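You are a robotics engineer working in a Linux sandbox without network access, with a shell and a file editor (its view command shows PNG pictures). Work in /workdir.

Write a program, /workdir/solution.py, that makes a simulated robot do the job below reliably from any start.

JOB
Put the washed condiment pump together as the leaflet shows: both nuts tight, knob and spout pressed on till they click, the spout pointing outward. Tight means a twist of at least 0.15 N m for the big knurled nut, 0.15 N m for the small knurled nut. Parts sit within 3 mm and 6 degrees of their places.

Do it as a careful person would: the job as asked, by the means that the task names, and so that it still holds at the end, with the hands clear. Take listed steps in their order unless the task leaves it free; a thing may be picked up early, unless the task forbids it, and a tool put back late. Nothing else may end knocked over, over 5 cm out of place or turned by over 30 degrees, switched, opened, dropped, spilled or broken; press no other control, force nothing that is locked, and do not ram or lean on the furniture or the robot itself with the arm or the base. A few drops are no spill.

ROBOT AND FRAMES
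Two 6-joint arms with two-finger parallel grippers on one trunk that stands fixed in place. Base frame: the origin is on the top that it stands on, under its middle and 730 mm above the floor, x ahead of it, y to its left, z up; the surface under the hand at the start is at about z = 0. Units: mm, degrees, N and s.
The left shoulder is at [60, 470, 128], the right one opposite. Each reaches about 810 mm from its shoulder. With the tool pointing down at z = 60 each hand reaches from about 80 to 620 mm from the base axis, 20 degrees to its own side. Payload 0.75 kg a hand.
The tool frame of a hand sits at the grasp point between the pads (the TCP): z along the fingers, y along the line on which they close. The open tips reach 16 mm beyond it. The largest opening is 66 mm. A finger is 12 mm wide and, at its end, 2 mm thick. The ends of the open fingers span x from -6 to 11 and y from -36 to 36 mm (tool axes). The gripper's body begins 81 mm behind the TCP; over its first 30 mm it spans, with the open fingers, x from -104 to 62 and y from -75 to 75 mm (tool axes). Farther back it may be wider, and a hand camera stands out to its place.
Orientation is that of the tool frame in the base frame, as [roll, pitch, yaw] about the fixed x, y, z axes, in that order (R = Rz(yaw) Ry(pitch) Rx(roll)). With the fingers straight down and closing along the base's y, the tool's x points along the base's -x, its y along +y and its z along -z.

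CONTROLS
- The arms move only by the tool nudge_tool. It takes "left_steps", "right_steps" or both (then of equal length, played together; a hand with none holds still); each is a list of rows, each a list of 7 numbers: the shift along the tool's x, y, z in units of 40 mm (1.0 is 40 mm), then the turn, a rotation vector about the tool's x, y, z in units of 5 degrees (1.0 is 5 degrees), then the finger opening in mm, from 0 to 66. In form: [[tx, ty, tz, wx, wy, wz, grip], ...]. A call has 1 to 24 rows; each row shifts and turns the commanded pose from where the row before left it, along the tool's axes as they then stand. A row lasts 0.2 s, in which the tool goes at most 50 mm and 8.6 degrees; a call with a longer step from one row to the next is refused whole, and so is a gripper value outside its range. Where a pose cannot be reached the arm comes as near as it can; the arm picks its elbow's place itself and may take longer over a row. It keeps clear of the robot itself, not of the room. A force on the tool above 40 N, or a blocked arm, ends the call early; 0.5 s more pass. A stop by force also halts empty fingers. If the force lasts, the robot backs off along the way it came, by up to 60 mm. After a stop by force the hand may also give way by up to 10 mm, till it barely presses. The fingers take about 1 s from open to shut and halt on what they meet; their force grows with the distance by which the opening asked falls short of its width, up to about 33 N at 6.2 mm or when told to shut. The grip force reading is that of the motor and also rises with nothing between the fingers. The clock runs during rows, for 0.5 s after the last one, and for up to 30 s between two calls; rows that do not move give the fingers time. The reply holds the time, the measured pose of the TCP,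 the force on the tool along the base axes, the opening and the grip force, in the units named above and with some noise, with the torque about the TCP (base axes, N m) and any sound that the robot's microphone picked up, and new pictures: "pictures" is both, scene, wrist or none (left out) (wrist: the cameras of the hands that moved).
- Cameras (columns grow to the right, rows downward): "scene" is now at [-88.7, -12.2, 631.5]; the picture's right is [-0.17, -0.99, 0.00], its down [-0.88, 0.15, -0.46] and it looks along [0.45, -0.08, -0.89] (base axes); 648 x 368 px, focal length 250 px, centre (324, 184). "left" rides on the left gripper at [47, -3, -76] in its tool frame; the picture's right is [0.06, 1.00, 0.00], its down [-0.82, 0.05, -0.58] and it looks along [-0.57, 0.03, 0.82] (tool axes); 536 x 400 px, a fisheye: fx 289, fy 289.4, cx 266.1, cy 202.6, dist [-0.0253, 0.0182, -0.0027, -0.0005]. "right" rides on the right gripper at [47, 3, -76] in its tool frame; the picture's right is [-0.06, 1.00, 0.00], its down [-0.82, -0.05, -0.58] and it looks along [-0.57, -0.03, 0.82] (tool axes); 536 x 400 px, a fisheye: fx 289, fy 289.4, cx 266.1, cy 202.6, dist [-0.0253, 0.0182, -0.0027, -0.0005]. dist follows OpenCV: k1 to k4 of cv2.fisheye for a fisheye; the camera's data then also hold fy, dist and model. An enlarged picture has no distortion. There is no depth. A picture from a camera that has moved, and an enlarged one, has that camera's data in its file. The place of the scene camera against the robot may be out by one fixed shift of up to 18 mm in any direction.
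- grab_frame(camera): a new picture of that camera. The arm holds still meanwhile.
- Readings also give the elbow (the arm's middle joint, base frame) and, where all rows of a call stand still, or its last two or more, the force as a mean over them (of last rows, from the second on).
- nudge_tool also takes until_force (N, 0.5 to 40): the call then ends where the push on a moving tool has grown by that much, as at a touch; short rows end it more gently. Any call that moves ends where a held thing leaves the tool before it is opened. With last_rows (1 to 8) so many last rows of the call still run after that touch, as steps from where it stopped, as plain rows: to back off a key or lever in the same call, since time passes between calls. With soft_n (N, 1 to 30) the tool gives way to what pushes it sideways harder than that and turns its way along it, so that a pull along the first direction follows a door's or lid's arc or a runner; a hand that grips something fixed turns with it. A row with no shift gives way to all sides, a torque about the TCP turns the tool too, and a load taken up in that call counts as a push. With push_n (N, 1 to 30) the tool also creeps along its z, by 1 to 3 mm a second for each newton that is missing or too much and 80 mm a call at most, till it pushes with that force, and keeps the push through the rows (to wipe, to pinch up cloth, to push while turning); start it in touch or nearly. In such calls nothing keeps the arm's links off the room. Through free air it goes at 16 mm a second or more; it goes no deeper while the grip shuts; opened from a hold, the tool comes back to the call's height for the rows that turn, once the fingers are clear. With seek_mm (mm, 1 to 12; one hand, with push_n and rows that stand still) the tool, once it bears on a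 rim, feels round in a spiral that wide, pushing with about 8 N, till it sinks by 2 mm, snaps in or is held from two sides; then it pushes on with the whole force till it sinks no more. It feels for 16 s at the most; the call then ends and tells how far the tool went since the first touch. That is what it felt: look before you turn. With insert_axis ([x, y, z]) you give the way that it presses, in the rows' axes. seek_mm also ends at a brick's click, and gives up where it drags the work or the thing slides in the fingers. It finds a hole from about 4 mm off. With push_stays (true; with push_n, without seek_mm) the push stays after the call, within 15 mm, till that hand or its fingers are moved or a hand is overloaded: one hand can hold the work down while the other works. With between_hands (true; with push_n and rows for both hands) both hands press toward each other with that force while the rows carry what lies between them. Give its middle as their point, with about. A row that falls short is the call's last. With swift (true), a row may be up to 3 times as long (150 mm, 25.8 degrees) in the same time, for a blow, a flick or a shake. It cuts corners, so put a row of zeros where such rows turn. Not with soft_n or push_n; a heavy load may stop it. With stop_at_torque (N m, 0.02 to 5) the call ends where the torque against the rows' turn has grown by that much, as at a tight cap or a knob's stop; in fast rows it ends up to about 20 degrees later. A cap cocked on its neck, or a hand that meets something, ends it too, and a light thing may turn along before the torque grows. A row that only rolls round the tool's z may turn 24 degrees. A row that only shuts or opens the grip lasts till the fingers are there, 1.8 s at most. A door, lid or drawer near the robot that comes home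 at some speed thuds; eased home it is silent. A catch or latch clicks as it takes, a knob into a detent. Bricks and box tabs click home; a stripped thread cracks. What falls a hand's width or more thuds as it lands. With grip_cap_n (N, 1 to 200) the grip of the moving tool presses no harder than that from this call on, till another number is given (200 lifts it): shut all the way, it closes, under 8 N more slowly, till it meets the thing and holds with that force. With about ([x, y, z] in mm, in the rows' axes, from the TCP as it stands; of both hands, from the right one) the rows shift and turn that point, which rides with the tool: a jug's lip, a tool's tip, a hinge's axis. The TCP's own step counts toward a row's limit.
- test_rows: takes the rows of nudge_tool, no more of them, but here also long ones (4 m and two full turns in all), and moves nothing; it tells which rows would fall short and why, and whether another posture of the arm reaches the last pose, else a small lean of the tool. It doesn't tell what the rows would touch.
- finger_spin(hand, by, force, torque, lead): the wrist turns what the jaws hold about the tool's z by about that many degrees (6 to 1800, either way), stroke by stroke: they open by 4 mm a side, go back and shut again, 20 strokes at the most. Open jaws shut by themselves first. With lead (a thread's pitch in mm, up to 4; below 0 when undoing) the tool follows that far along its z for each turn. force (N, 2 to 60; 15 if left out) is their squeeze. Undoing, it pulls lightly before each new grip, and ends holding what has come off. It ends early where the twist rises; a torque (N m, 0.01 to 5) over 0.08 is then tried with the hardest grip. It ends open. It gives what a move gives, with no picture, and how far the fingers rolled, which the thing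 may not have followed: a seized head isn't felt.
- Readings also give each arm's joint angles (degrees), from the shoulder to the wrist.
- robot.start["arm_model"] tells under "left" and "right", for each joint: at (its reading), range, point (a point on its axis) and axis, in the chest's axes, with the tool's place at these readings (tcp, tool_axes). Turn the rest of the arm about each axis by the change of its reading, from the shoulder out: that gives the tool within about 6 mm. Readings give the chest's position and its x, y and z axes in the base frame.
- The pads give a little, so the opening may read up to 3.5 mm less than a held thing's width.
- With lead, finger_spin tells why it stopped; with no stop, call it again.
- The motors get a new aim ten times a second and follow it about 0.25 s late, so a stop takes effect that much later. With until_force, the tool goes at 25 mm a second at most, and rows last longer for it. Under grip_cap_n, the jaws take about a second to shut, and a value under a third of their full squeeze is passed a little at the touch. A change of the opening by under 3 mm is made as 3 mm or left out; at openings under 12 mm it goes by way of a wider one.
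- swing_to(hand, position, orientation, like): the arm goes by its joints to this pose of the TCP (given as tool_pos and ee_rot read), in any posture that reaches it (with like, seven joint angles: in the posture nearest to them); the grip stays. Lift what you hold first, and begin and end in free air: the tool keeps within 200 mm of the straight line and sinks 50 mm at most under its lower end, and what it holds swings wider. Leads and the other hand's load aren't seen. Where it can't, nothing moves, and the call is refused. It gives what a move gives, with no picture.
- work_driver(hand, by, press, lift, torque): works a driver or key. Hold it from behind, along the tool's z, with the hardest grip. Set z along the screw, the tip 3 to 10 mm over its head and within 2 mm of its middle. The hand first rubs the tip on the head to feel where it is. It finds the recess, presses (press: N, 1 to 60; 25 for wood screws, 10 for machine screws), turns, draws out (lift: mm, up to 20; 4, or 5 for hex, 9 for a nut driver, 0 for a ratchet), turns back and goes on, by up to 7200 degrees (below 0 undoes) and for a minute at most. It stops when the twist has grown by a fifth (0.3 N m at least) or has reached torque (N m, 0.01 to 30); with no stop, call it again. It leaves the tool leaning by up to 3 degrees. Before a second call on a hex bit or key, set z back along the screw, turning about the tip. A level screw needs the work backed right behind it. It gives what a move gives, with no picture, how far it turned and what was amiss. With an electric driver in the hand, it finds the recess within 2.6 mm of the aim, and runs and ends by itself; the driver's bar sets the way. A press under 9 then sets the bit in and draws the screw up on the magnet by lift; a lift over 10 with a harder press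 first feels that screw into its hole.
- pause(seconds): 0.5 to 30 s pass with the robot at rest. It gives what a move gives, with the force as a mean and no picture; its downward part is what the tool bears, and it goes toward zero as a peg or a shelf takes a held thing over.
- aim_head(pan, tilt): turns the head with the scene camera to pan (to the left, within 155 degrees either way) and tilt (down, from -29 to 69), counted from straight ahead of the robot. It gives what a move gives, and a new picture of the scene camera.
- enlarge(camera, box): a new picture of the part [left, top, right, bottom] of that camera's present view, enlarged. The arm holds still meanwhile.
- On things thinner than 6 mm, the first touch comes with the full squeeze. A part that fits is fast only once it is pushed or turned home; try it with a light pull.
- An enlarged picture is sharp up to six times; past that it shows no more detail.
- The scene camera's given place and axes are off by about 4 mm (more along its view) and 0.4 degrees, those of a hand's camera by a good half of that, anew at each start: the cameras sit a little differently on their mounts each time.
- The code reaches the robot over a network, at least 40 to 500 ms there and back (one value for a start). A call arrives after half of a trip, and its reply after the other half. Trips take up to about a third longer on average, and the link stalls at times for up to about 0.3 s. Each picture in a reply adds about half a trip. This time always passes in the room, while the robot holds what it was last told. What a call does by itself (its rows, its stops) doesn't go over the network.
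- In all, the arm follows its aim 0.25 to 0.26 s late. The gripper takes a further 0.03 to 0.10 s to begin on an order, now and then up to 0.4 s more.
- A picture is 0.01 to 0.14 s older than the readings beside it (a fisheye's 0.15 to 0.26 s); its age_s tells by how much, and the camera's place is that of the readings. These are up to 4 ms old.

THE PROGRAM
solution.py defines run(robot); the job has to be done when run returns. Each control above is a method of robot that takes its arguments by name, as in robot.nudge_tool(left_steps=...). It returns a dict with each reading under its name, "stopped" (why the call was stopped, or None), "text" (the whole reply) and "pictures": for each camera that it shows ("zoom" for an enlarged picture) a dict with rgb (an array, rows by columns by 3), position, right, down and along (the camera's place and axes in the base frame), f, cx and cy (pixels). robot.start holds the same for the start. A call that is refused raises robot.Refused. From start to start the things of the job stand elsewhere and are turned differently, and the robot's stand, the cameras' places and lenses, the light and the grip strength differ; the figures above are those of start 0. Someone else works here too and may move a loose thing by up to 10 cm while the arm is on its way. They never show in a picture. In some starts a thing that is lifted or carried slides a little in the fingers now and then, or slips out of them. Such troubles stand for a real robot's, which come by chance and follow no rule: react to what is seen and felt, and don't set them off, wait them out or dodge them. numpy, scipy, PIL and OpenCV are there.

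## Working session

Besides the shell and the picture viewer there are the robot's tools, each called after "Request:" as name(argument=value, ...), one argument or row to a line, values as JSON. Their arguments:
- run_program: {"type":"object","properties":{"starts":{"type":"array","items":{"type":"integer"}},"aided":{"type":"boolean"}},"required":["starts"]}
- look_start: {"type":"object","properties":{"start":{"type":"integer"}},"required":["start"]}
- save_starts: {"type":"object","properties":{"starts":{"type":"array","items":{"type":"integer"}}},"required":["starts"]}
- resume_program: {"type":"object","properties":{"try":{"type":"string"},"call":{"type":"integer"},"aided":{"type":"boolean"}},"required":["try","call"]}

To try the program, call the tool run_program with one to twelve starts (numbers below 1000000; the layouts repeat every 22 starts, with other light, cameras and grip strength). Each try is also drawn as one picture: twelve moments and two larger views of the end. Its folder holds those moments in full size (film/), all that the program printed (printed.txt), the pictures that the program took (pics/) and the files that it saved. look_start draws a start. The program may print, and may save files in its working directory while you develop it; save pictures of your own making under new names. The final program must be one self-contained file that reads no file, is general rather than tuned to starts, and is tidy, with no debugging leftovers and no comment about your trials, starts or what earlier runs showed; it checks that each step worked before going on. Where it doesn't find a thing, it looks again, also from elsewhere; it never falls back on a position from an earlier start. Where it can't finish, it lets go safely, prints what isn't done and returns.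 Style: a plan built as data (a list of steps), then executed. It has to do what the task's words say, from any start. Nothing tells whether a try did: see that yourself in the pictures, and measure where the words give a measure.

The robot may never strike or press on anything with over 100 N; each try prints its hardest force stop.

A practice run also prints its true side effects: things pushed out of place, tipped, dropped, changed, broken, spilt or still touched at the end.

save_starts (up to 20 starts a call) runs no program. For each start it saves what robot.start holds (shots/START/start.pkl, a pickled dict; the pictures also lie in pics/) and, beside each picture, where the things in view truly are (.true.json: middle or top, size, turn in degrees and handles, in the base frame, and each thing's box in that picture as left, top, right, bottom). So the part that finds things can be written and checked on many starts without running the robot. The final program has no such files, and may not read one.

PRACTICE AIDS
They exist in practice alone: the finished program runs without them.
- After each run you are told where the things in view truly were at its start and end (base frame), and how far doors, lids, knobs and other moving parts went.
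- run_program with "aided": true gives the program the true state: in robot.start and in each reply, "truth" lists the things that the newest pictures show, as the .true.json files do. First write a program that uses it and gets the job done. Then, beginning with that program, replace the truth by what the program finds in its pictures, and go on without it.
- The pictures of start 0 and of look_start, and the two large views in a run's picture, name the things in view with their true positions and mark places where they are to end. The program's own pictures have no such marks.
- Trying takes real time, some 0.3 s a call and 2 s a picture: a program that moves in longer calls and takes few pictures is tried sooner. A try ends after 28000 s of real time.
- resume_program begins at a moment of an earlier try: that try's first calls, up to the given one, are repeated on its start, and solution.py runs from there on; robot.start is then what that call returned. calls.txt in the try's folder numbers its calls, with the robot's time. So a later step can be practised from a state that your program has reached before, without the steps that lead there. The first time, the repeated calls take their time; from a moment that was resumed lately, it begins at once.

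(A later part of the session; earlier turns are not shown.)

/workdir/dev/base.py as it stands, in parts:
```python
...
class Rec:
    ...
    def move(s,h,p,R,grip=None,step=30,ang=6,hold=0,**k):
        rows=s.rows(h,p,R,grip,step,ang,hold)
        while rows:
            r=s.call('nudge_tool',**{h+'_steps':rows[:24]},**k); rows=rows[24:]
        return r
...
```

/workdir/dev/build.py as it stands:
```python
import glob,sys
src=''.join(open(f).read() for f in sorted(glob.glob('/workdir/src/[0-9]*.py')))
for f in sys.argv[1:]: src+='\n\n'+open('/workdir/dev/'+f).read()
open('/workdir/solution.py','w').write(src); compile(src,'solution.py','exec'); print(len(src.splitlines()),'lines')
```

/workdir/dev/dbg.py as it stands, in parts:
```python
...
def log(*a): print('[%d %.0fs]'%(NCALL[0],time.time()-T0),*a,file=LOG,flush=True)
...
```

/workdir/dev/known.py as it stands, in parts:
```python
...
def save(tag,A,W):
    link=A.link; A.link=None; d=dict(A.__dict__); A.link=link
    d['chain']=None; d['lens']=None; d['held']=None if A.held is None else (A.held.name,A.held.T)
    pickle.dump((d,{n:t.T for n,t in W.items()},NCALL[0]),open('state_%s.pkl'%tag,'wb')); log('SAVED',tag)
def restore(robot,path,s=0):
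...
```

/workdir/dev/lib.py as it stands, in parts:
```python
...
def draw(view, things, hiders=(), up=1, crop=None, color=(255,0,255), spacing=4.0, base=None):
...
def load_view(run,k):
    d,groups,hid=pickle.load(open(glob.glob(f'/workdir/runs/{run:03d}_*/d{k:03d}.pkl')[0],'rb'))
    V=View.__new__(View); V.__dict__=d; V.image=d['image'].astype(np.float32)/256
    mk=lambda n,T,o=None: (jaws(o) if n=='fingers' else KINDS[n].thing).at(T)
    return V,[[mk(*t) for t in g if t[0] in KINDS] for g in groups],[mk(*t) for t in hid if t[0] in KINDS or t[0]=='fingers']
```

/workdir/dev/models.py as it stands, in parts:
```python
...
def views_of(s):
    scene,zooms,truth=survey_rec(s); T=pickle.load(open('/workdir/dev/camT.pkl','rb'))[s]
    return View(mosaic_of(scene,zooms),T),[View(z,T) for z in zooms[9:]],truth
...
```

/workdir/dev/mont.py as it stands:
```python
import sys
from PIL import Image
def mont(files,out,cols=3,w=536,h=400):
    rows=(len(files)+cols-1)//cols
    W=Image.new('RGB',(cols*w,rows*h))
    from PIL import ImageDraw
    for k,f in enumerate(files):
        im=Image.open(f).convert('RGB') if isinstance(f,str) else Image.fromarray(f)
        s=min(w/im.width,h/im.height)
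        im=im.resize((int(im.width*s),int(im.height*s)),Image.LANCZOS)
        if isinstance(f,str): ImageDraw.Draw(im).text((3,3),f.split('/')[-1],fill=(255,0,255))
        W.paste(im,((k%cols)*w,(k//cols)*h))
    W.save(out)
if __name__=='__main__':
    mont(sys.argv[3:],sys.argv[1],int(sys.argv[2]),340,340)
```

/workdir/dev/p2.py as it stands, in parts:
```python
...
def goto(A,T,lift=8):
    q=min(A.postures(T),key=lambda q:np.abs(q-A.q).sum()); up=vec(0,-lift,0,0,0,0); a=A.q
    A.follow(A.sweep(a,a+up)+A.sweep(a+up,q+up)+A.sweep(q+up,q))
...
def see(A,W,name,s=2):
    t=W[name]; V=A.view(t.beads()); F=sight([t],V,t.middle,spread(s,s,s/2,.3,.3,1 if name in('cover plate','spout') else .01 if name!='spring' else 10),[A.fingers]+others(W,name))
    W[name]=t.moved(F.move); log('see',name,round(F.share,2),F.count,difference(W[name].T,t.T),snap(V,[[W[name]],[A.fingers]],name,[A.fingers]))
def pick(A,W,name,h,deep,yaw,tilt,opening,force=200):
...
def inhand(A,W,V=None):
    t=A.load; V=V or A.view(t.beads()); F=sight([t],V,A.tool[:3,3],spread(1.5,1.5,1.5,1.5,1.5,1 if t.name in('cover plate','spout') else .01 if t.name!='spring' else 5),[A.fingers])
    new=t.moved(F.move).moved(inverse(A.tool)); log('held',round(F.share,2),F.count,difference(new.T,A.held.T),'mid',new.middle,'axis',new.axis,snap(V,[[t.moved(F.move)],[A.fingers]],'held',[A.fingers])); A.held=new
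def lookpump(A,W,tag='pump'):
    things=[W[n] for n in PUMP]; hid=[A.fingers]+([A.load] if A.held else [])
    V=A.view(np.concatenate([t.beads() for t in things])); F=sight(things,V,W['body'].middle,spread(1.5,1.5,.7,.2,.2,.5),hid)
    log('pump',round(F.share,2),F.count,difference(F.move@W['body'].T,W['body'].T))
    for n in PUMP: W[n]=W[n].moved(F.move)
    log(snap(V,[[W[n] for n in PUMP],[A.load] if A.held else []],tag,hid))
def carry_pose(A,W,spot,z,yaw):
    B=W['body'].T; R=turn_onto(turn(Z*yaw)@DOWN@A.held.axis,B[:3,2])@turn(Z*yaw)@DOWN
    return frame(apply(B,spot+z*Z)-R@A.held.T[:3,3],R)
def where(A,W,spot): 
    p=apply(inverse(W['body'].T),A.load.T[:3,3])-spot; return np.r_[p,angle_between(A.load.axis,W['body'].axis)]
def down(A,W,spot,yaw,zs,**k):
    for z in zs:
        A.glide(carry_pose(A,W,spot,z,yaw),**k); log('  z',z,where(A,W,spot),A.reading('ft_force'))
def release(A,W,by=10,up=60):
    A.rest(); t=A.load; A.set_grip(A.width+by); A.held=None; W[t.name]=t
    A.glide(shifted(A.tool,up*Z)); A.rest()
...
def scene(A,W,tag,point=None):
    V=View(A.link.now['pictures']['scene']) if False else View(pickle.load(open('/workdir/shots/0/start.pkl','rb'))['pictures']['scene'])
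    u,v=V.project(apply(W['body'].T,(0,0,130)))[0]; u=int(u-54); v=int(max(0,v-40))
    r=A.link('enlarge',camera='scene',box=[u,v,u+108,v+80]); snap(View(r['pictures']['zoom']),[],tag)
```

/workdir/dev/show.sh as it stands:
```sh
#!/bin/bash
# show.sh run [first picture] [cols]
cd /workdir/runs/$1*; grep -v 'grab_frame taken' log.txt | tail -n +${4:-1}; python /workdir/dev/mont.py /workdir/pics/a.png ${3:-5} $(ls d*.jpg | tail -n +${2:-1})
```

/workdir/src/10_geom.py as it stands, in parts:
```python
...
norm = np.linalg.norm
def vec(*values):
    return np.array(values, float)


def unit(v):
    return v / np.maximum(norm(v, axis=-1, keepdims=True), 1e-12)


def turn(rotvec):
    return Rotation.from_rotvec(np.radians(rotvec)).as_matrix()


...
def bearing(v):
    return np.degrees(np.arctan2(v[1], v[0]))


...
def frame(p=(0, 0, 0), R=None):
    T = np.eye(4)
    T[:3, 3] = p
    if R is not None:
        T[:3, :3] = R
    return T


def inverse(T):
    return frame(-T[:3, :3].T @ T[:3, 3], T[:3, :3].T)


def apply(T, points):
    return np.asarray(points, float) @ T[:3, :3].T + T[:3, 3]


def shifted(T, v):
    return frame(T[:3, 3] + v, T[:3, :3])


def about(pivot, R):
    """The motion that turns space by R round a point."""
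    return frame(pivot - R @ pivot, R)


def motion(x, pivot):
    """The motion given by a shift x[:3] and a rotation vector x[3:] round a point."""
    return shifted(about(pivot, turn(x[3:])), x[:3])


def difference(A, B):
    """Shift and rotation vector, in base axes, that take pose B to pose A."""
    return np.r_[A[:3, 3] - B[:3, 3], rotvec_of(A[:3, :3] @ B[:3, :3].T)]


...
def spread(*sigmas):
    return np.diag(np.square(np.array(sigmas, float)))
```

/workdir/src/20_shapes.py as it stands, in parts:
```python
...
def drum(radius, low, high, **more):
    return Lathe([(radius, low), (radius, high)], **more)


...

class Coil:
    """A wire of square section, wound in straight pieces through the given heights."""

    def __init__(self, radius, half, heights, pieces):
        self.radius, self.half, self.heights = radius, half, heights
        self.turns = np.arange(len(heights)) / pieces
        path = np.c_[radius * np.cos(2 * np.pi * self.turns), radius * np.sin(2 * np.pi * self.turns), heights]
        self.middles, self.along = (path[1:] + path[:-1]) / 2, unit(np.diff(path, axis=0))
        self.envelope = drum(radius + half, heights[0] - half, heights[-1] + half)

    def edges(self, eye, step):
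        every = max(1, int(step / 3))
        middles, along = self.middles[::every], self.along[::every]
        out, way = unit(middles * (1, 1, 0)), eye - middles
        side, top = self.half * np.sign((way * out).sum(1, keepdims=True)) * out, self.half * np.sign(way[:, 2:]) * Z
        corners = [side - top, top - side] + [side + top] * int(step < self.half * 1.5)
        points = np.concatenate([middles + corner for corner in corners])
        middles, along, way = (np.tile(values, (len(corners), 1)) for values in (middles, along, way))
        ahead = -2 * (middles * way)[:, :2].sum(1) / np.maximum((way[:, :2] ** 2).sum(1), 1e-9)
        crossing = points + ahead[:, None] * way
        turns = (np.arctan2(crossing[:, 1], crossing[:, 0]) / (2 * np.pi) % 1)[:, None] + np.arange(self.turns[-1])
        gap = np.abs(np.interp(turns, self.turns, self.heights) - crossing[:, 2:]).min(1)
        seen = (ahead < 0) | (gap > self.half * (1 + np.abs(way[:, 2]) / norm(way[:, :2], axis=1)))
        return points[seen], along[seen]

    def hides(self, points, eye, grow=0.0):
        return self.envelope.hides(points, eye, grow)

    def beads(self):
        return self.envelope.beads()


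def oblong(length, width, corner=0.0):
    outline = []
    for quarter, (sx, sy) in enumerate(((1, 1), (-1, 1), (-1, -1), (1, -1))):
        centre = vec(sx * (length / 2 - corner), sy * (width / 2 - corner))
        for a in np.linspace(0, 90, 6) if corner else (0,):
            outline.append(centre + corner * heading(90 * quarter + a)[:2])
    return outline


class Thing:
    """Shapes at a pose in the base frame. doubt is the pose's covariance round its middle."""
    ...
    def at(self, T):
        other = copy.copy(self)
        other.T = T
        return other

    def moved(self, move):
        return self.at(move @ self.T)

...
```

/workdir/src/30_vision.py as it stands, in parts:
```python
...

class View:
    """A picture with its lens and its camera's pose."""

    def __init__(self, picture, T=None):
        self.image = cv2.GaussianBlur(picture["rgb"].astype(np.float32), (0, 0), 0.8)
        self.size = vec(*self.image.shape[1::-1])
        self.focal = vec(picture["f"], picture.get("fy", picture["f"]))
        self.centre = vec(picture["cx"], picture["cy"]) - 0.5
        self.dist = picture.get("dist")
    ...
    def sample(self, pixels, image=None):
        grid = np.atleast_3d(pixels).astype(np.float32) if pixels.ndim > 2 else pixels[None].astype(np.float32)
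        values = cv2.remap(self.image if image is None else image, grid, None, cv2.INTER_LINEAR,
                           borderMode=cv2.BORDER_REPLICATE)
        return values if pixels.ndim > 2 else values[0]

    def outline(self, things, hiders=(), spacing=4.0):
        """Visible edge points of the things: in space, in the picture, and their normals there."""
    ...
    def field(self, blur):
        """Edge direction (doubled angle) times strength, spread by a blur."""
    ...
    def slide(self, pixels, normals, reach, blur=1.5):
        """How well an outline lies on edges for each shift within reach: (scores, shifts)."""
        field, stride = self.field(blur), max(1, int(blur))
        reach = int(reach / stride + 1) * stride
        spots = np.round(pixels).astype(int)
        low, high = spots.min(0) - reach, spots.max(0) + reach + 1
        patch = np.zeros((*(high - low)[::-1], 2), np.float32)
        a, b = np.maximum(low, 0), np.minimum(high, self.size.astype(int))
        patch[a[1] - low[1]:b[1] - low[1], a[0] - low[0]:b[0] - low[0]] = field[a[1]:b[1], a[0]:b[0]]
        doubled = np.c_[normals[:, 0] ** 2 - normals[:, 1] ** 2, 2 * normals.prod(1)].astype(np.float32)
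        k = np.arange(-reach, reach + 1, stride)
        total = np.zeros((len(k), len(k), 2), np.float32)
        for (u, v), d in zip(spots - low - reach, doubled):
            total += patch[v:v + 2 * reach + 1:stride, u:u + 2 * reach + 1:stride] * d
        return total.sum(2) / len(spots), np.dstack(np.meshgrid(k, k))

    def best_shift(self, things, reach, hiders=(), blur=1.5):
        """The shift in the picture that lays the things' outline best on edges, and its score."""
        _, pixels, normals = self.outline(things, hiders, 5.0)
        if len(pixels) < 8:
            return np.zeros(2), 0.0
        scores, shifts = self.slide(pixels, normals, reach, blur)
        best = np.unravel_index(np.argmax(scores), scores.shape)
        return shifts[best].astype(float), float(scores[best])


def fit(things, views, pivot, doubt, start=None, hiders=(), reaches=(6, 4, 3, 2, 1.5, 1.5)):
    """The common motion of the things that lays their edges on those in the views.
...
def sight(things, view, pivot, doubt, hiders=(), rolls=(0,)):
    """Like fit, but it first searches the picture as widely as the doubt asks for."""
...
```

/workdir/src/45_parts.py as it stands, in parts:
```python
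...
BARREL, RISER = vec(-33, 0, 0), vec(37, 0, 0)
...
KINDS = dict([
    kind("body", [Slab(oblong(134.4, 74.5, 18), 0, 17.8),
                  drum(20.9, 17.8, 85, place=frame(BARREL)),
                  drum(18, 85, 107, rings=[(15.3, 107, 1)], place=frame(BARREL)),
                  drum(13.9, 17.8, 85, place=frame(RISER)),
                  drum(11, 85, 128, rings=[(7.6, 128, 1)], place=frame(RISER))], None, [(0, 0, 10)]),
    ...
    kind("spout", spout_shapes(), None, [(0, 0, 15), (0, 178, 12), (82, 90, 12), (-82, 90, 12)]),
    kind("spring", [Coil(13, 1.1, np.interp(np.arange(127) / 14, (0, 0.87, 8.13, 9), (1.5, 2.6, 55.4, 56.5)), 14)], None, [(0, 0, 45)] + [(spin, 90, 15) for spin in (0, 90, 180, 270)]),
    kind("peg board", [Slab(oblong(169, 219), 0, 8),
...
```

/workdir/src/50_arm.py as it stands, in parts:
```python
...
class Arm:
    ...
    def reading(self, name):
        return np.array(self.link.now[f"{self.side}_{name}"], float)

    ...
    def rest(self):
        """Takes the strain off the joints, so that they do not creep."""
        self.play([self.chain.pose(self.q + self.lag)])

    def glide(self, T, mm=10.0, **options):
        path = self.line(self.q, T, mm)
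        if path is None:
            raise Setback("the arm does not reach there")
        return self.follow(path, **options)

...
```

View /workdir/pics/a.png

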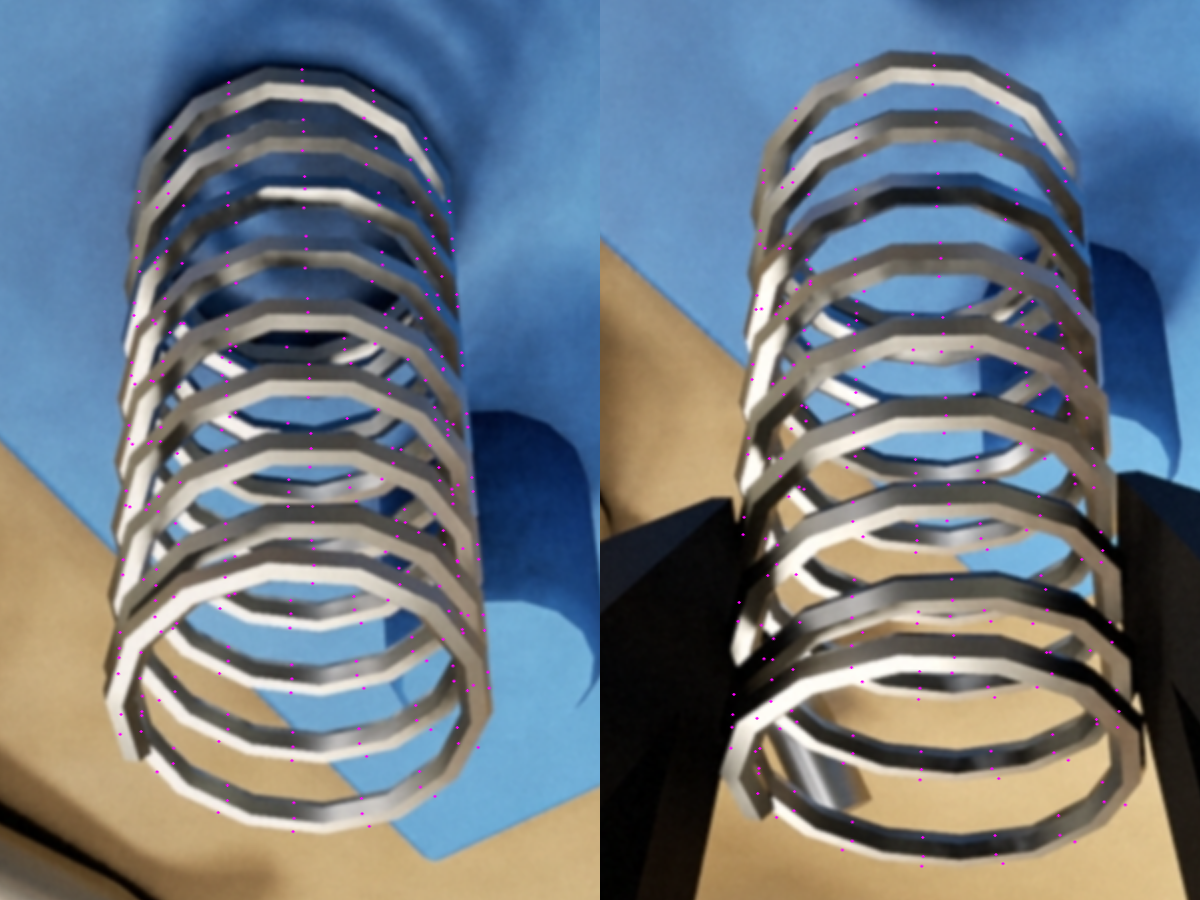

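```bash
cd /workdir/dev; cat > t21.py <<'E'
from lib import *
from scipy.optimize import minimize
def spring(x,n=14):
    e,z0,R,h,N,L=x; t=np.arange(127)/n
    return Thing('spring',[Coil(R,h,np.interp(t,[0,e,N-e,N],[z0,z0,L-z0,L-z0]),n)])
def score(V,t,H,blur):
    _,px,n=V.outline([t],H); f=V.sample(px,V.field(blur)); return np.sum(f[:,0]*(n[:,0]**2-n[:,1]**2)+f[:,1]*2*n.prod(1))/len(px)
items=[]; x=np.array([.72,1,13,1.0,9,58])
for run,k in((18,5),(18,6)):
    V,G,H=load_view(run,k); T=shifted(G[0][0].T,vec(1.2,1.5,0.5)); T=T@frame(R=turn(Z*(bearing(apply(inverse(T),V.eye))+110)))
    items.append([V,T,H])
sc=vec(.1,.2,.2,.2,.1,.5); ps=vec(.4,.4,.4,.4,.4,5)
def unpack(y): return x+y[:6]*sc,[motion(y[6+6*i:12+6*i]*ps,apply(I[1],(0,0,29)))@I[1] for i,I in enumerate(items)]
y=np.zeros(6+6*len(items))
for blur in (2.5,1.5,1):
    def cost(y):
        d,Ts=unpack(y); s=spring(d); return -np.mean([score(I[0],s.at(T),I[2],blur) for I,T in zip(items,Ts)])+1e-4*(y@y)
    r=minimize(cost,y,method='Powell',options=dict(maxfev=2500,xtol=.05,ftol=1e-3)); y=r.x; d,Ts=unpack(y); print(blur,r.fun,d,[difference(T,I[1]) for I,T in zip(items,Ts)])
for I,T in zip(items,Ts): print(fit([spring(d).at(T)],[I[0]],T[:3,3],spread(1,1,1,1,1,3),hiders=I[2],reaches=(2,1.5,1.5)).share)
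V,_,H=items[1]
Image.fromarray(np.hstack([draw(V,[spring(d).at(Ts[1])],H,up=4,crop=10)[a:a+800] for a in (0,700)])).save('../pics/a.png')
E
python t21.py
```

```text
2.5 -0.7444303755330015 [ 0.74  1.17 13.09  0.77  9.   57.88] [array([-0.25, -0.17,  0.07, -0.09,  0.08, -0.91]), array([-0.13, -0.14,  0.1 , -0.14,  0.2 ,  4.6 ])]
1.5 -0.6204586087378903 [ 0.74  1.18 13.08  0.78  8.99 57.84] [array([-0.37, -0.23,  0.05, -0.19,  0.27, -1.52]), array([-0.18, -0.12,  0.12, -0.09,  0.26,  4.13])]
1 -0.5060603216120689 [ 0.75  1.18 13.08  0.79  8.99 57.78] [array([-0.47, -0.14, -0.03, -0.2 ,  0.48, -1.88]), array([-0.29, -0.13,  0.16, -0.11,  0.29,  0.11])]
0.4805194805194805
0.48148148148148145
```

View /workdir/pics/a.png

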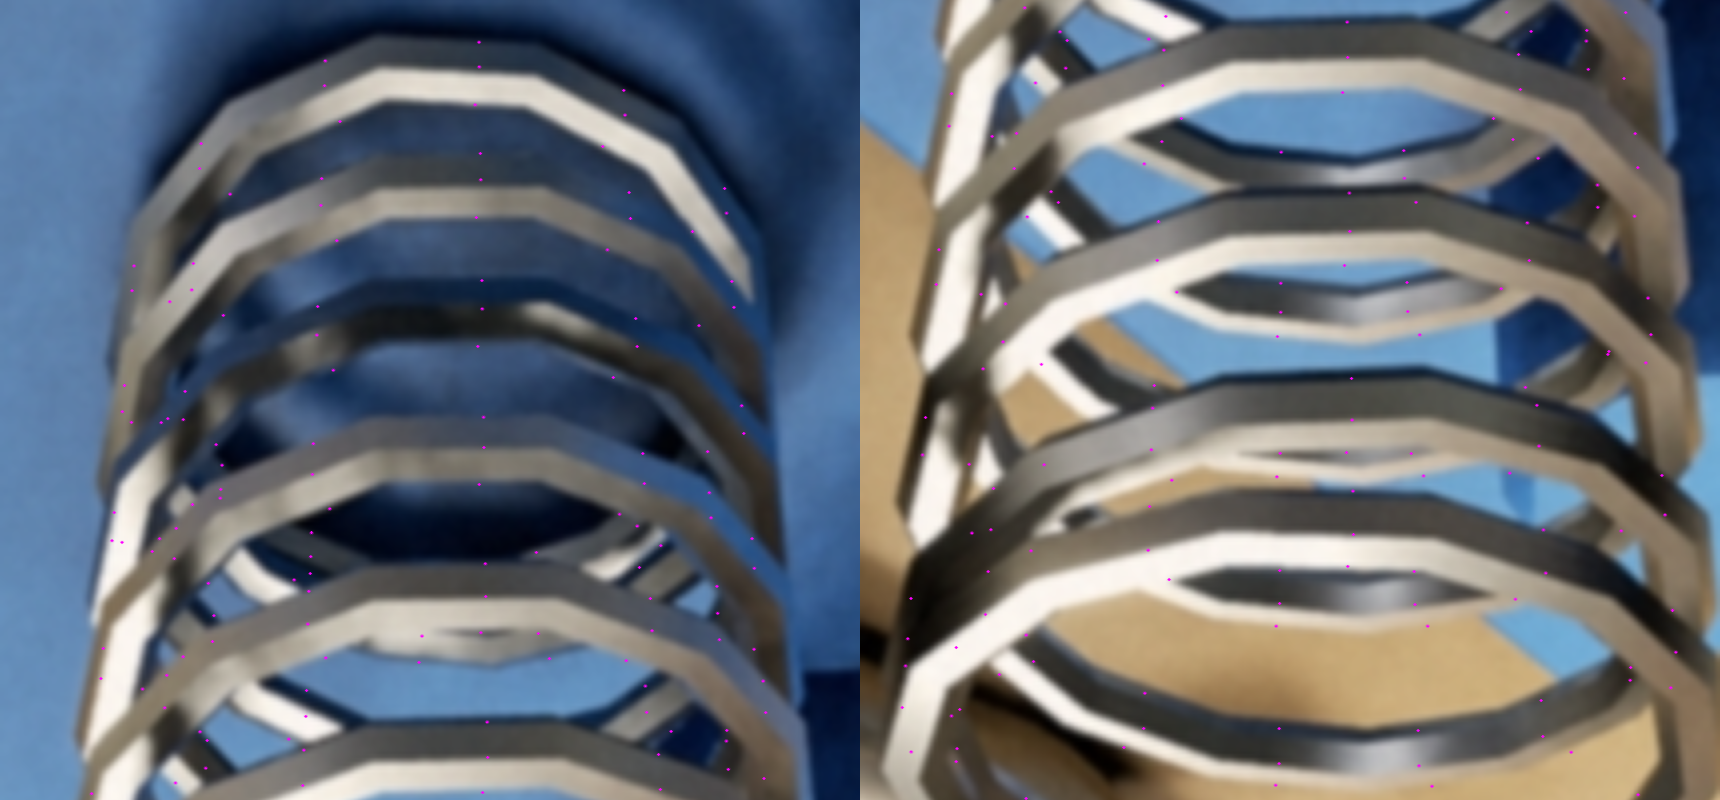

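```bash
cd /workdir; python - <<'E'
s=open('src/20_shapes.py').read()
a=s.index('class Coil:'); b=s.index('def oblong')
s=s[:a]+'''class Coil:
    """A round wire wound through the given heights, so many of them to a turn."""

    def __init__(self, radius, wire, heights, per_turn):
        self.wire, self.heights = wire, heights
        self.turns = np.arange(len(heights)) / per_turn
        self.path = np.c_[radius * np.cos(2 * np.pi * self.turns), radius * np.sin(2 * np.pi * self.turns), heights]
        self.along = unit(np.gradient(self.path, axis=0))
        self.envelope = drum(radius + wire, heights[0] - wire, heights[-1] + wire)

    def edges(self, eye, step):
        every = max(1, int(step / 1.5))
        path, along = (np.tile(values[::every], (2, 1)) for values in (self.path, self.along))
        way = eye - path
        points = path + self.wire * unit(np.cross(along, way)) * np.repeat((1, -1), len(path) // 2)[:, None]
        ahead = -2 * (path * way)[:, :2].sum(1) / np.maximum((way[:, :2] ** 2).sum(1), 1e-9)
        crossing = points + ahead[:, None] * way
        turns = (np.arctan2(crossing[:, 1], crossing[:, 0]) / (2 * np.pi) % 1)[:, None] + np.arange(self.turns[-1])
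        gap = np.abs(np.interp(turns, self.turns, self.heights) - crossing[:, 2:]).min(1)
        seen = (ahead < 0) | (gap * norm(unit(way)[:, :2], axis=1) > self.wire)
        return points[seen], along[seen]

    def hides(self, points, eye, grow=0.0):
        return self.envelope.hides(points, eye, grow)

    def beads(self):
        return self.envelope.beads()


'''+s[b:]
open('src/20_shapes.py','w').write(s)
s=open('src/45_parts.py').read()
s=s.replace('[Coil(13, 1.1, np.interp(np.arange(127) / 14, (0, 0.87, 8.13, 9), (1.5, 2.6, 55.4, 56.5)), 14)]','[Coil(12.85, 1.1, np.interp(np.arange(199) / 22, (0.75, 8.25), (1.15, 56.85)), 22)]')
open('src/45_parts.py','w').write(s)
E
cd dev; cat > t19.py <<'E'
from models import *
def score(V,t,H,blur=1.5):
    _,px,n=V.outline([t],H); f=V.sample(px,V.field(blur)); return np.mean(f[:,0]*(n[:,0]**2-n[:,1]**2)+f[:,1]*2*n.prod(1))
S=KINDS['spring'].thing
L=[load_view(18,k) for k in (5,6,7,9)]
L=[(V,G[0][0].T,H,spread(2,2,.5,.3,.3,8)) for V,G,H in L]+[(views_of(0)[0],frame((428,75,8),L[0][1][0][0].T[:3,:3]),[],spread(2,2,.1,.1,.1,8))]
for V,T,H,D in L:
    res=[]
    for a in range(0,360,20):
        t=S.at(T@frame(R=turn(Z*a))); F=sight([t],V,t.middle,D,H); u=t.moved(F.move); res.append((score(V,u,H),F.share,bearing(u.T[:3,0]),*difference(u.T,T)[:3]))
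    res.sort(reverse=True); print(np.array(res[:5])); print(T[:3,3])
E
python t19.py
```

```text
[[  0.62   0.61 -11.81   1.4    1.77  -0.32]
 [  0.6    0.58 -30.01   1.28   1.89  -0.51]
 [  0.6    0.55 -17.55   1.17   1.75  -0.15]
 [  0.6    0.54   1.89   1.2    1.81   0.06]
 [  0.58   0.52 -55.86   1.14   1.75  -0.84]]
[427.27  74.39   8.49]
[[  0.63   0.53 -23.7    1.15   1.48   0.14]
 [  0.63   0.58  -7.57   1.19   1.58   0.24]
 [  0.63   0.57 -16.45   1.18   1.48   0.28]
 [  0.6    0.48 -10.93   1.18   1.53   0.38]
 [  0.57   0.48 -82.27   1.08   1.44  -0.92]]
[427.11  74.21   7.12]
[[  0.63   0.58 -17.78   0.88   1.26   0.63]
 [  0.61   0.54  -4.36   1.04   1.47   0.48]
 [  0.59   0.56  -8.97   1.08   1.46   0.35]
 [  0.58   0.5  -26.97   0.99   1.21   0.38]
 [  0.58   0.45 -79.69   0.97   1.22  -0.49]]
[423.74  73.7   30.84]
[[  0.61   0.6  -25.89   1.29   1.2    0.45]
 [  0.59   0.59 -24.56   1.27   1.18   0.53]
 [  0.58   0.54 -13.67   1.48   1.4    0.35]
 [  0.57   0.56 -37.4    1.27   1.26   0.24]
 [  0.55   0.5  -68.88   1.41   1.28  -0.45]]
[ 328.91 -205.74  130.13]
[[  0.67   0.59 161.08  -1.7    0.22  -0.01]
 [  0.66   0.73 -80.89   0.11   0.51   0.  ]
 [  0.66   0.64 -35.04   1.01   0.71   0.  ]
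 [  0.65   0.6   84.87   0.4   -0.15   0.  ]
 [  0.65   0.57 -52.14  -1.94  -0.04  -0.  ]]
[428.  75.   8.]
```

```bash
cd /workdir/dev; cat > t22.py <<'E'
from lib import *
ims=[]
for run,k in((18,4),(18,8),(19,8)):
    V,G,H=load_view(run,k); g=G[0]
    if k==8 and run==19: g=[t for t in H if t.name=='body']; H=[t for t in H if t.name=='fingers']; F=sight(g,V,g[0].middle,spread(1,1,1,.3,.3,.3),H); g=[g[0].moved(F.move)]
    ims.append(draw(V,g,H,up=2,spacing=5)[0:800,150:950])
Image.fromarray(np.hstack(ims)).save('../pics/a.png')
E
python t22.py
```

```text
Traceback (most recent call last):
  File "/workdir/dev/t22.py", line 5, in <module>
    if k==8 and run==19: g=[t for t in H if t.name=='body']; H=[t for t in H if t.name=='fingers']; F=sight(g,V,g[0].middle,spread(1,1,1,.3,.3,.3),H); g=[g[0].moved(F.move)]
                                                                                                                ~^^^
IndexError: list index out of range
```

View /workdir/pics/a.png

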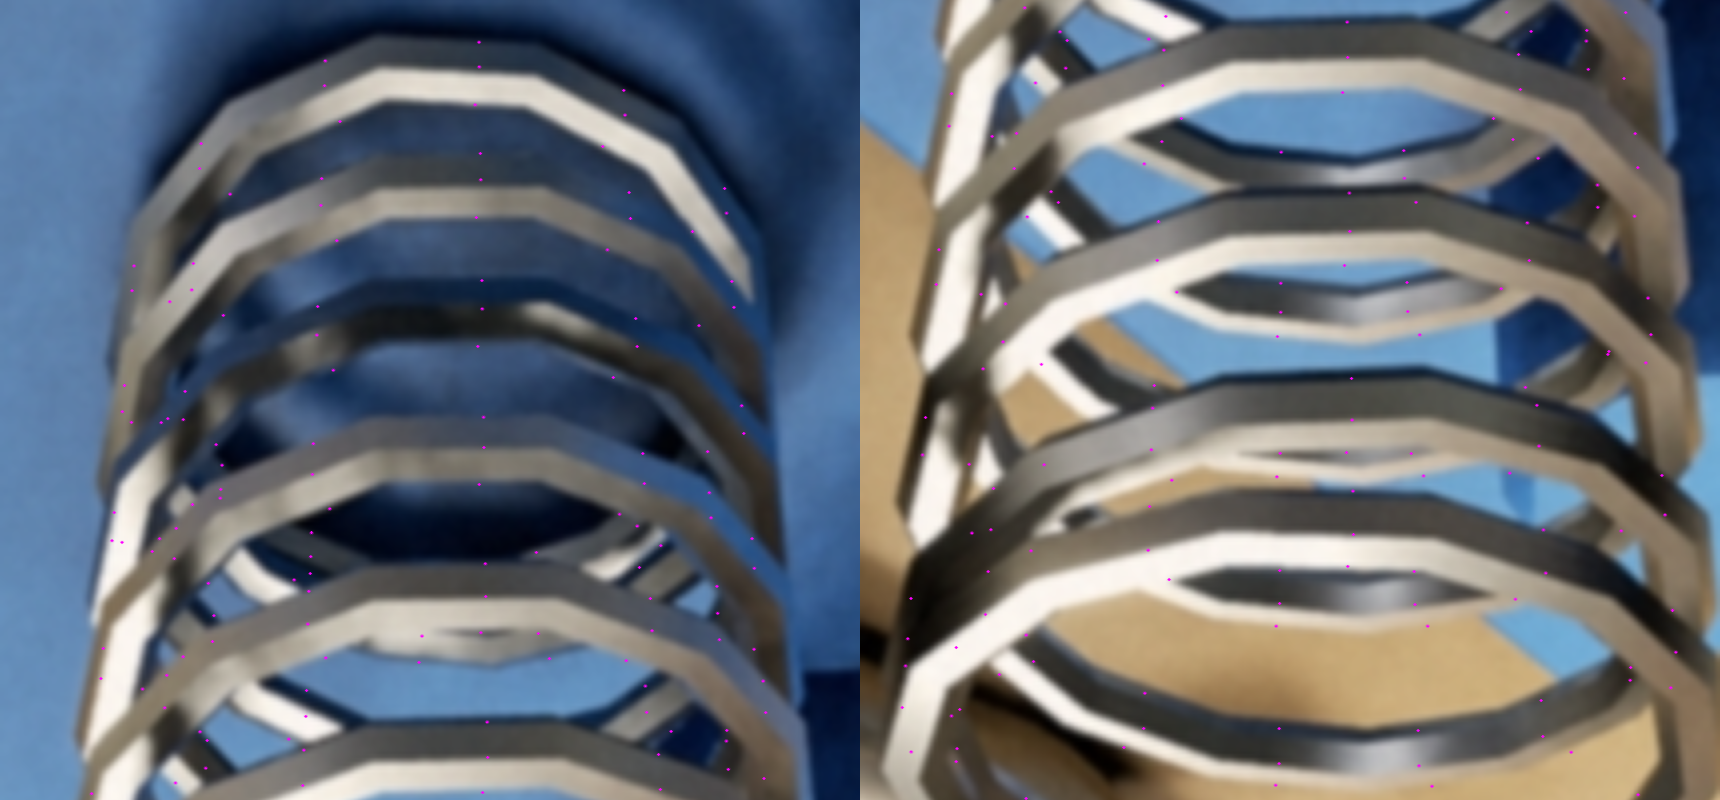

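```bash
cd /workdir/dev; cat > t22.py <<'E'
from lib import *
ims=[]
for run,k in((18,4),(18,8)):
    V,G,H=load_view(run,k); g=G[0]
    ims.append(draw(V,g,H,up=2,spacing=5)[0:800,150:950])
Image.fromarray(np.hstack(ims)).save('../pics/a.png')
E
python t22.py
```

```text
(no output)
```

View /workdir/pics/a.png

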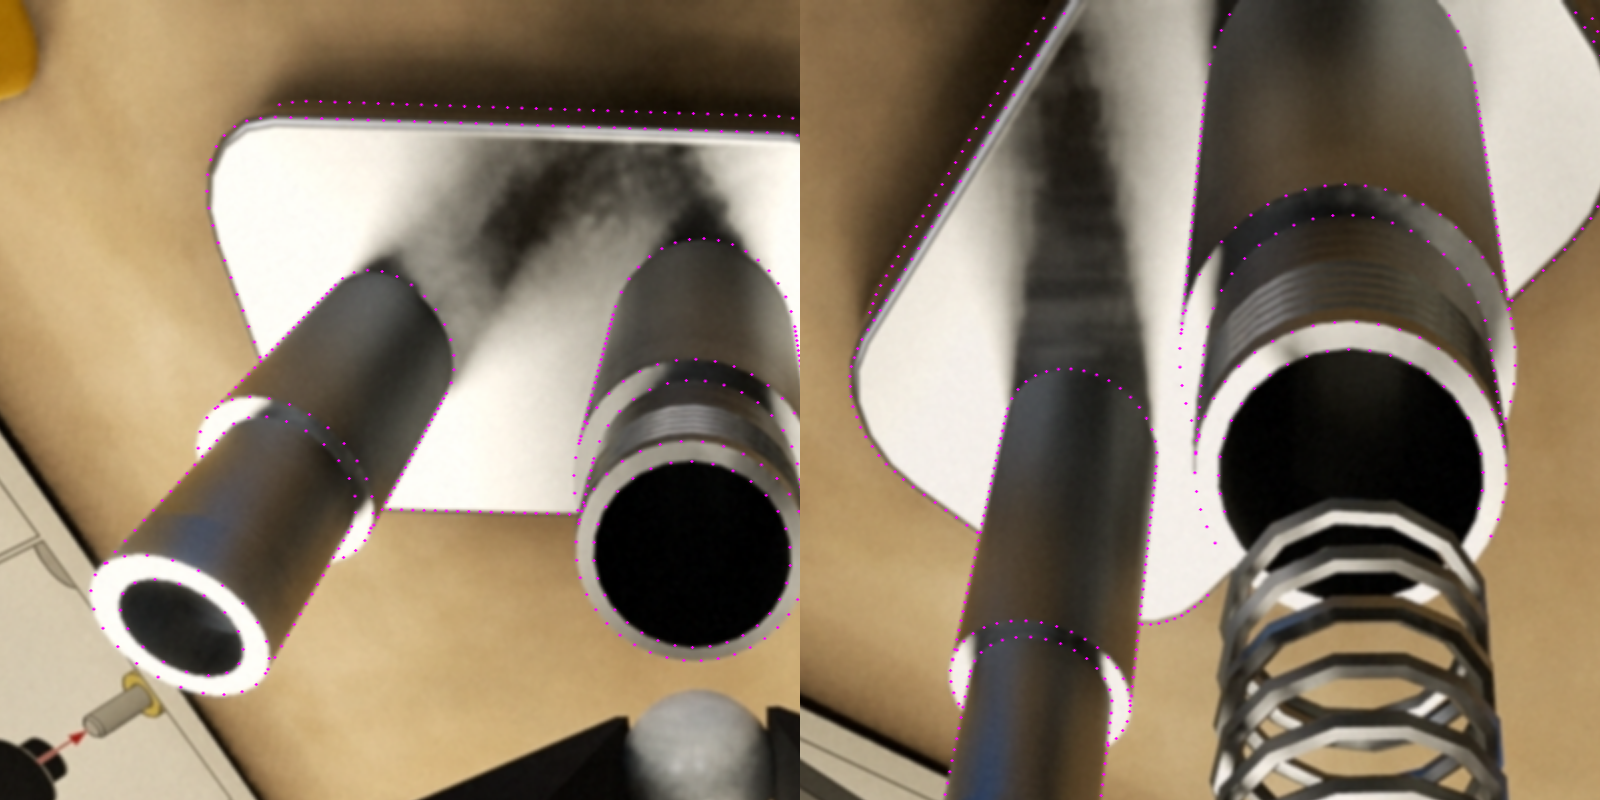

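```bash
cd /workdir; python - <<'E'
s=open('src/30_vision.py').read()
s=s.replace('''    def best_shift(self''','''    def agreement(self, things, hiders=(), blur=1.5):
        """How well the things' outline lies on edges, from about 0 to 1."""
        _, pixels, normals = self.outline(things, hiders)
        if len(pixels) < 8:
            return 0.0
        return float((self.sample(pixels, self.field(blur)) * doubled(normals)).sum(1).mean())

    def best_shift(self''')
s=s.replace('''        doubled = np.c_[normals[:, 0] ** 2 - normals[:, 1] ** 2, 2 * normals.prod(1)].astype(np.float32)
''','').replace("zip(spots - low - reach, doubled)","zip(spots - low - reach, doubled(normals))")
s=s.replace('''class View:''','''def doubled(normals):
    return np.c_[normals[:, 0] ** 2 - normals[:, 1] ** 2, 2 * normals.prod(1)].astype(np.float32)


class View:''')
open('src/30_vision.py','w').write(s)
s=open('dev/p2.py').read()
s+='''
_sight=sight
def sight(things,V,pivot,D,H=(),rolls=(0,)):
    if things[0].name!='spring' or len(things)>1: return _sight(things,V,pivot,D,H,rolls)
    t=things[0]; res=[]
    for a in range(0,360,40):
        S=about(t.middle,turn(t.axis*a)); F=_sight([t.moved(S)],V,pivot,D,H); F=F._replace(move=F.move@S); res.append((V.agreement([t.moved(F.move)],H),F))
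    return max(res,key=lambda r:r[0])[1]
def peck(A,W,spot,yaw,entry,offsets):
    for o in offsets:
        s=spot+(o[0],o[1],0)
        for z in (entry+9,entry+3): A.glide(carry_pose(A,W,s,z,yaw))
        w0=where(A,W,spot)
        A.glide(carry_pose(A,W,s,entry-4,yaw),mm=3,learn=0); w=where(A,W,spot); log('peck',o,w0[:3],w,A.reading('ft_force'))
        if w[2]<entry-2.2 and A.reading('ft_force')[2]<5.5: return True
    return False
'''
open('dev/p2.py','w').write(s)
E
cat > dev/p3.py <<'E'
def run(robot):
    A,W=restore(robot,'018_start0/state_spring.pkl'); inhand(A,W)
    for d in ((1,0),(-1,0),(0,1),(0,-1)):
        peck(A,W,BARREL,45,107,[np.array(d)*r for r in (3,2.2,1.6,1.1,.6,0,0,0)])
    down(A,W,BARREL,45,(95,85,76),learn=0); release(A,W,4); W['spring']=W['spring'].at(W['body'].T@frame(BARREL+30*Z)); lookpump(A,W)
    pick(A,W,'plunger',85,10,83,0,40)
    goto(A,carry_pose(A,W,BARREL,130,90),14); A.rest(); lookpump(A,W); inhand(A,W); save('plunger',A,W)
    for d in ((1,0),(-1,0),(0,1),(0,-1)):
        peck(A,W,BARREL,90,107,[np.array(d)*r for r in (3,2.2,1.6,1.1,.6,0,0,0)])
    down(A,W,BARREL,90,(98,94,90,86,82),learn=0)
    release(A,W,8,25); see(A,W,'plunger',3); log(apply(inverse(W['body'].T),W['plunger'].T[:3,3]))
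    pick(A,W,'cover plate',4,6,180,0,66); scene(A,W,'plunger'); save('plate',A,W)
E
python dev/build.py dbg.py known.py p2.py p3.py
```

```text
1068 lines
```

Request:
resume_program(
  try="018_start0",
  call=58,
  aided=true,
)

```text
start 0: the program ran to its end; ended at 293 s after 184 calls; force stops 0; side effects: sp cover is still touched; picture: runs/020_start0/film.png
truly, at the start (base frame, mm): pump body middle [364.0, -208.0, 64.0], turned -5.0 degrees; inlet ball middle [406.0, -9.0, 18.0], turned 36.0 degrees; outlet ball middle [464.0, -43.0, 7.0], turned -135.0 degrees; spring middle [428.0, 75.0, 37.0], turned -17.0 degrees; plunger middle [116.0, 1.0, 49.0], turned -24.0 degrees; cover plate middle [451.0, -407.0, 24.0], turned -91.0 degrees; portion collar middle [267.0, -455.0, 16.0], turned 30.0 degrees; portion collar middle [467.0, -265.0, 8.0], turned 19.0 degrees; big knurled nut middle [231.0, -126.0, 11.0], turned -151.0 degrees; small knurled nut middle [331.0, -313.0, 15.0], turned -177.0 degrees; plunger knob middle [213.0, -224.0, 13.0], turned 66.0 degrees; pump spout middle [511.0, 121.0, 17.0], turned 95.0 degrees; divider middle [334.0, 380.0, 36.0], turned -90.0 degrees; dispenser lid middle [439.0, 540.0, 18.0], turned -90.0 degrees; divider middle [334.0, 347.0, 36.0], turned -90.0 degrees; label dispenser middle [304.0, 540.0, 35.0], turned -90.0 degrees
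truly, at the end (base frame, mm): pump body middle [364.0, -208.0, 64.0], turned -5.0 degrees; outlet ball middle [464.0, -43.0, 7.0], turned -135.0 degrees; spring middle [428.0, -66.0, 14.0], turned 90.0 degrees; plunger middle [428.0, -306.0, 15.0], turned -26.0 degrees; cover plate middle [452.0, -407.0, 55.0], turned -90.0 degrees; portion collar middle [267.0, -455.0, 16.0], turned 30.0 degrees; portion collar middle [473.0, -266.0, 8.0], turned 22.0 degrees; big knurled nut middle [231.0, -126.0, 11.0], turned -151.0 degrees; small knurled nut middle [328.0, -300.0, 12.0], turned 179.0 degrees; plunger knob middle [213.0, -224.0, 13.0], turned 66.0 degrees; pump spout middle [511.0, 121.0, 17.0], turned 95.0 degrees; drying board middle [377.0, -406.0, 10.0], turned -91.0 degrees; divider middle [334.0, 380.0, 36.0], turned -90.0 degrees; dispenser lid middle [439.0, 540.0, 18.0], turned -90.0 degrees; divider middle [334.0, 347.0, 36.0], turned -90.0 degrees; label dispenser middle [304.0, 540.0, 35.0], turned -90.0 degrees
```

```bash
/workdir/dev/show.sh 020 1 6 1 | grep -v '  k '
```

```text
[59 2s] held 0.5 292 [  -1.89   -0.01    0.31  -47.72    1.14 -103.21] mid [ 6.34  0.   27.37] axis [-0.42  0.01 -0.91] d001_held.jpg
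[62 6s] peck [3 0] [  4.02  -0.66 109.93] [  4.48   2.02 106.81   0.56] [0.7 0.6 7.8]
[65 10s] peck [2.2 0. ] [  0.99  -0.95 110.69] [  2.05  -0.44 100.79   0.33] [0.3 0.6 2.5]
[68 15s] peck [-3  0] [ -3.31   0.62 109.47] [ -1.93   1.49 106.77   0.43] [ 1.3  0.9 10.7]
[71 19s] peck [-2.2  0. ] [ -2.97   0.25 109.34] [  0.36   2.2  106.38   0.45] [-1.1 -1.5  8.3]
[74 22s] peck [-1.6  0. ] [ -1.12  -0.62 108.93] [  1.21   1.67 105.92   0.9 ] [1.3 1.6 8.5]
[77 26s] peck [-1.1  0. ] [ -1.04   1.65 108.98] [  1.87   1.09 105.66   0.28] [1.5 0.1 7.3]
[80 29s] peck [-0.6  0. ] [ -0.79  -1.2  108.65] [  0.51   1.45 105.98   0.56] [-0.2  0.1  6.3]
[83 32s] peck [0 0] [ -0.77   0.28 110.04] [  1.59   0.82 105.62   0.26] [0.3 1.1 7.6]
[86 35s] peck [0 0] [  0.06   0.29 108.23] [  0.69   0.76 105.85   0.22] [1.2 1.7 6.6]
[89 38s] peck [0 0] [  0.21  -0.44 109.59] [  3.15   2.11 105.34   0.72] [2.  1.  6.6]
[92 41s] peck [0 3] [ -0.75   2.21 108.09] [  1.29   4.04 106.58   0.39] [-0.1 -1.6  8.4]
[95 45s] peck [0.  2.2] [ -0.16   1.81 109.08] [  0.68   2.33 106.21   0.36] [1.4 0.2 7.9]
[98 49s] peck [0.  1.6] [ -0.12   1.76 108.76] [  1.15   1.17 105.66   0.31] [ 0.7 -0.2  5.2]
[101 53s] peck [0.  1.1] [  0.25   1.49 109.87] [  2.21   2.27 105.47   0.51] [ 2.1 -0.4  7.3]
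[104 56s] peck [0.  0.6] [  0.77   0.4  110.12] [  1.58   1.68 105.64   0.49] [0.2 0.  6.9]
[107 59s] peck [0 0] [ -0.12   0.1  110.41] [  1.56   1.42 105.44   0.68] [2.9 2.9 9.9]
[110 63s] peck [0 0] [ -0.21  -1.19 110.1 ] [  3.57   3.67 104.38   0.77] [2.5 2.8 8.3]
[113 67s] peck [0 0] [ -0.     0.52 110.49] [  1.5    1.07 105.29   0.35] [0.8 0.6 9.4]
[116 71s] peck [ 0 -3] [ -0.71  -3.61 108.6 ] [  0.85  -1.52 106.03   0.48] [-0.9  0.9  8.5]
[119 74s] peck [ 0.  -2.2] [  0.89  -3.98 108.48] [ -0.1   -0.55 105.93   0.43] [-1.2 -0.5  6.8]
[122 77s] peck [ 0.  -1.6] [ -0.7   -1.27 108.78] [  0.17   0.33 105.42   0.31] [-0.2  1.6  8.9]
[125 80s] peck [ 0.  -1.1] [  1.84  -0.23 108.93] [ -0.66  -0.64 105.81   0.28] [4.3 3.5 1.4]
[128 83s] peck [ 0.  -0.6] [  1.77  -0.95 109.26] [  0.62   0.49 105.58   0.15] [0.1 0.9 7.1]
[131 87s] peck [0 0] [ -1.95   1.05 108.85] [  1.69   1.63 105.28   0.67] [1.7 2.2 8.8]
[134 90s] peck [0 0] [ -1.13   1.05 110.05] [  1.62   1.43 105.29   0.42] [0.8 1.6 6.6]
[137 94s] peck [0 0] [ -0.92  -1.45 109.09] [  0.99   0.92 105.49   0.24] [0.  0.1 4.6]
[138 95s]   z 95 [  4.61   4.39 103.94   1.74] [ 3.5  2.1 13.5]
[139 96s]   z 85 [  7.7    8.03 101.88   3.27] [ 4.   3.8 17. ]
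[140 98s]   z 76 [ 9.97 10.68 98.64  4.24] [ 6.2  6.  18.4]
[145 103s] pump 0.85 448 [-0.08  0.31  0.1   0.12 -0.05 -0.03]
[145 103s] d002_pump.jpg
[148 107s] cal 0.82 341 [ 0.03 -0.05  0.08  0.02  0.01  0.02]
[149 109s] see plunger 0.83 475 [-0.4  -0.53  1.12  0.19 -0.07 -0.  ] d003_plunger.jpg
[155 113s] see plunger 0.8 493 [-0.17  0.36 -0.08  0.19 -0.05  0.  ] d004_plunger.jpg
[155 113s] at [-1.68  0.82 -1.07 -0.35  0.01  0.04]
[156 114s] width 10.5 33.2 [-1.39  0.69 -1.08 -0.35 -0.04  0.04]
[159 117s] held 0.74 423 [ 0.07  1.09 -0.06  0.43 -0.    0.  ] mid [ 2.4  -0.16 41.62] axis [ 0.01  0.01 -1.  ] d005_held.jpg
[162 124s] pump 0.71 625 [ 0.12 -0.49 -0.14 -0.07 -0.1   0.06]
[162 124s] d006_pump.jpg
[163 125s] held 0.77 422 [ 0.3   0.18  0.22 -0.15  0.28  0.  ] mid [ 2.46 -0.11 41.84] axis [ 0.  0. -1.] d007_held.jpg
[163 125s] SAVED plunger
[166 129s] peck [3 0] [  2.45  -0.35 109.84] [  3.65   2.81 108.09   0.73] [ 0.8  1.9 15.2]
[169 132s] peck [2.2 0. ] [  2.45   0.06 108.02] [  2.05   0.14 107.59   0.25] [4.  5.5 6.2]
[172 135s] peck [1.6 0. ] [  1.4    0.19 109.12] [  1.17   2.45 106.92   0.45] [ 2.1  4.2 13.6]
[175 139s] peck [1.1 0. ] [  2.49   0.03 109.11] [  1.26  -0.35 107.3    0.44] [6.5 4.  5.9]
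[178 142s] peck [0.6 0. ] [  0.8    0.71 109.71] [  0.59   1.45 106.76   0.58] [ 2.   3.9 11.1]
[181 145s] peck [0 0] [ -1.14   0.32 110.06] [  0.23   0.72 106.91   0.33] [ 1.   2.6 11.1]
[184 148s] peck [0 0] [ -0.21   0.52 110.32] [  0.17   1.62 106.73   0.45] [ 0.9  2.3 11.1]
[187 151s] peck [0 0] [  2.25   0.24 111.63] [  0.09   2.49 106.28   0.61] [ 0.6  2.1 11.2]
[190 154s] peck [-3  0] [ -4.24  -0.98 109.63] [ -2.3    2.27 106.54   0.53] [ 2.   3.6 13.2]
[193 157s] peck [-2.2  0. ] [ -2.37   0.32 109.22] [ -0.46   2.37 106.04   0.7 ] [ 2.4  3.3 12.5]
[196 160s] peck [-1.6  0. ] [ -0.76  -0.01 111.  ] [ -0.83   1.84 106.22   0.71] [1.5 1.1 7.7]
[199 164s] peck [-1.1  0. ] [  0.02  -2.14 109.17] [ -1.12   2.91 105.51   0.67] [ 4.5  4.9 12.7]
[202 168s] peck [-0.6  0. ] [ -1.03  -0.3  110.34] [ -0.65   2.73 105.64   0.57] [ 2.9  5.1 12.1]
[205 172s] peck [0 0] [ -0.65   0.35 109.94] [  0.38   1.46 105.46   0.77] [1.4 4.1 9.1]
[208 176s] peck [0 0] [  0.45   0.49 110.13] [  0.84  -1.5  102.21   0.05] [0.3 0.4 2.1]
[211 180s] peck [0 3] [  0.51   2.89 109.64] [  0.53   4.1  104.23   0.29] [2.  4.1 8. ]
[214 184s] peck [0.  2.2] [  1.85   2.24 112.11] [-0.63  0.41 99.42  0.27] [2.7 2.  2.3]
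[217 188s] peck [ 0 -3] [  0.22  -4.07 109.69] [ -0.67  -2.49 103.7    0.1 ] [1.1 0.5 2.8]
[218 189s]   z 98 [-2.05 -0.97 99.33  0.12] [1.5 0.4 2.5]
[219 190s]   z 94 [ 0.13 -2.09 94.28  0.14] [-0.9 -0.7  3. ]
[220 190s]   z 90 [-0.34 -3.38 90.16  0.31] [ 0.5 -1.9  2.1]
[221 192s]   z 86 [-0.42 -2.86 86.29  0.29] [ 0.3 -1.4  2.8]
[222 193s]   z 82 [ 0.28 -1.89 81.38  0.14] [ 0.7 -1.3  3.3]
[227 198s] see plunger 0.06 155 [-4.4   8.25  0.78  0.02 -0.    0.  ] d008_plunger.jpg
[227 198s] [-38.09   5.93  82.07]
[230 203s] cal 0.73 798 [ 0.09 -0.12 -0.42  0.04  0.08  0.04]
[231 204s] see cover plate 0.84 294 [-0.34  0.48  0.47 -0.32 -0.01 -0.16] d009_cover_plate.jpg
[237 210s] see cover plate 0.8 333 [-0.18 -0.08 -0.22  0.23 -0.    0.02] d010_cover_plate.jpg
[237 210s] at [-0.94  0.73 -0.56 -0.36  0.77 -0.22]
[238 211s] width 57.1 32.7 [-0.76  0.82 -0.36 -0.36  0.74 -0.21]
[241 215s] held 0.85 314 [-0.02  1.01  0.14 -0.   -0.08 -0.05] mid [ 2.73  0.1  10.29] axis [ 0.01  0.01 -1.  ] d011_held.jpg
[242 216s] SAVED plate
```

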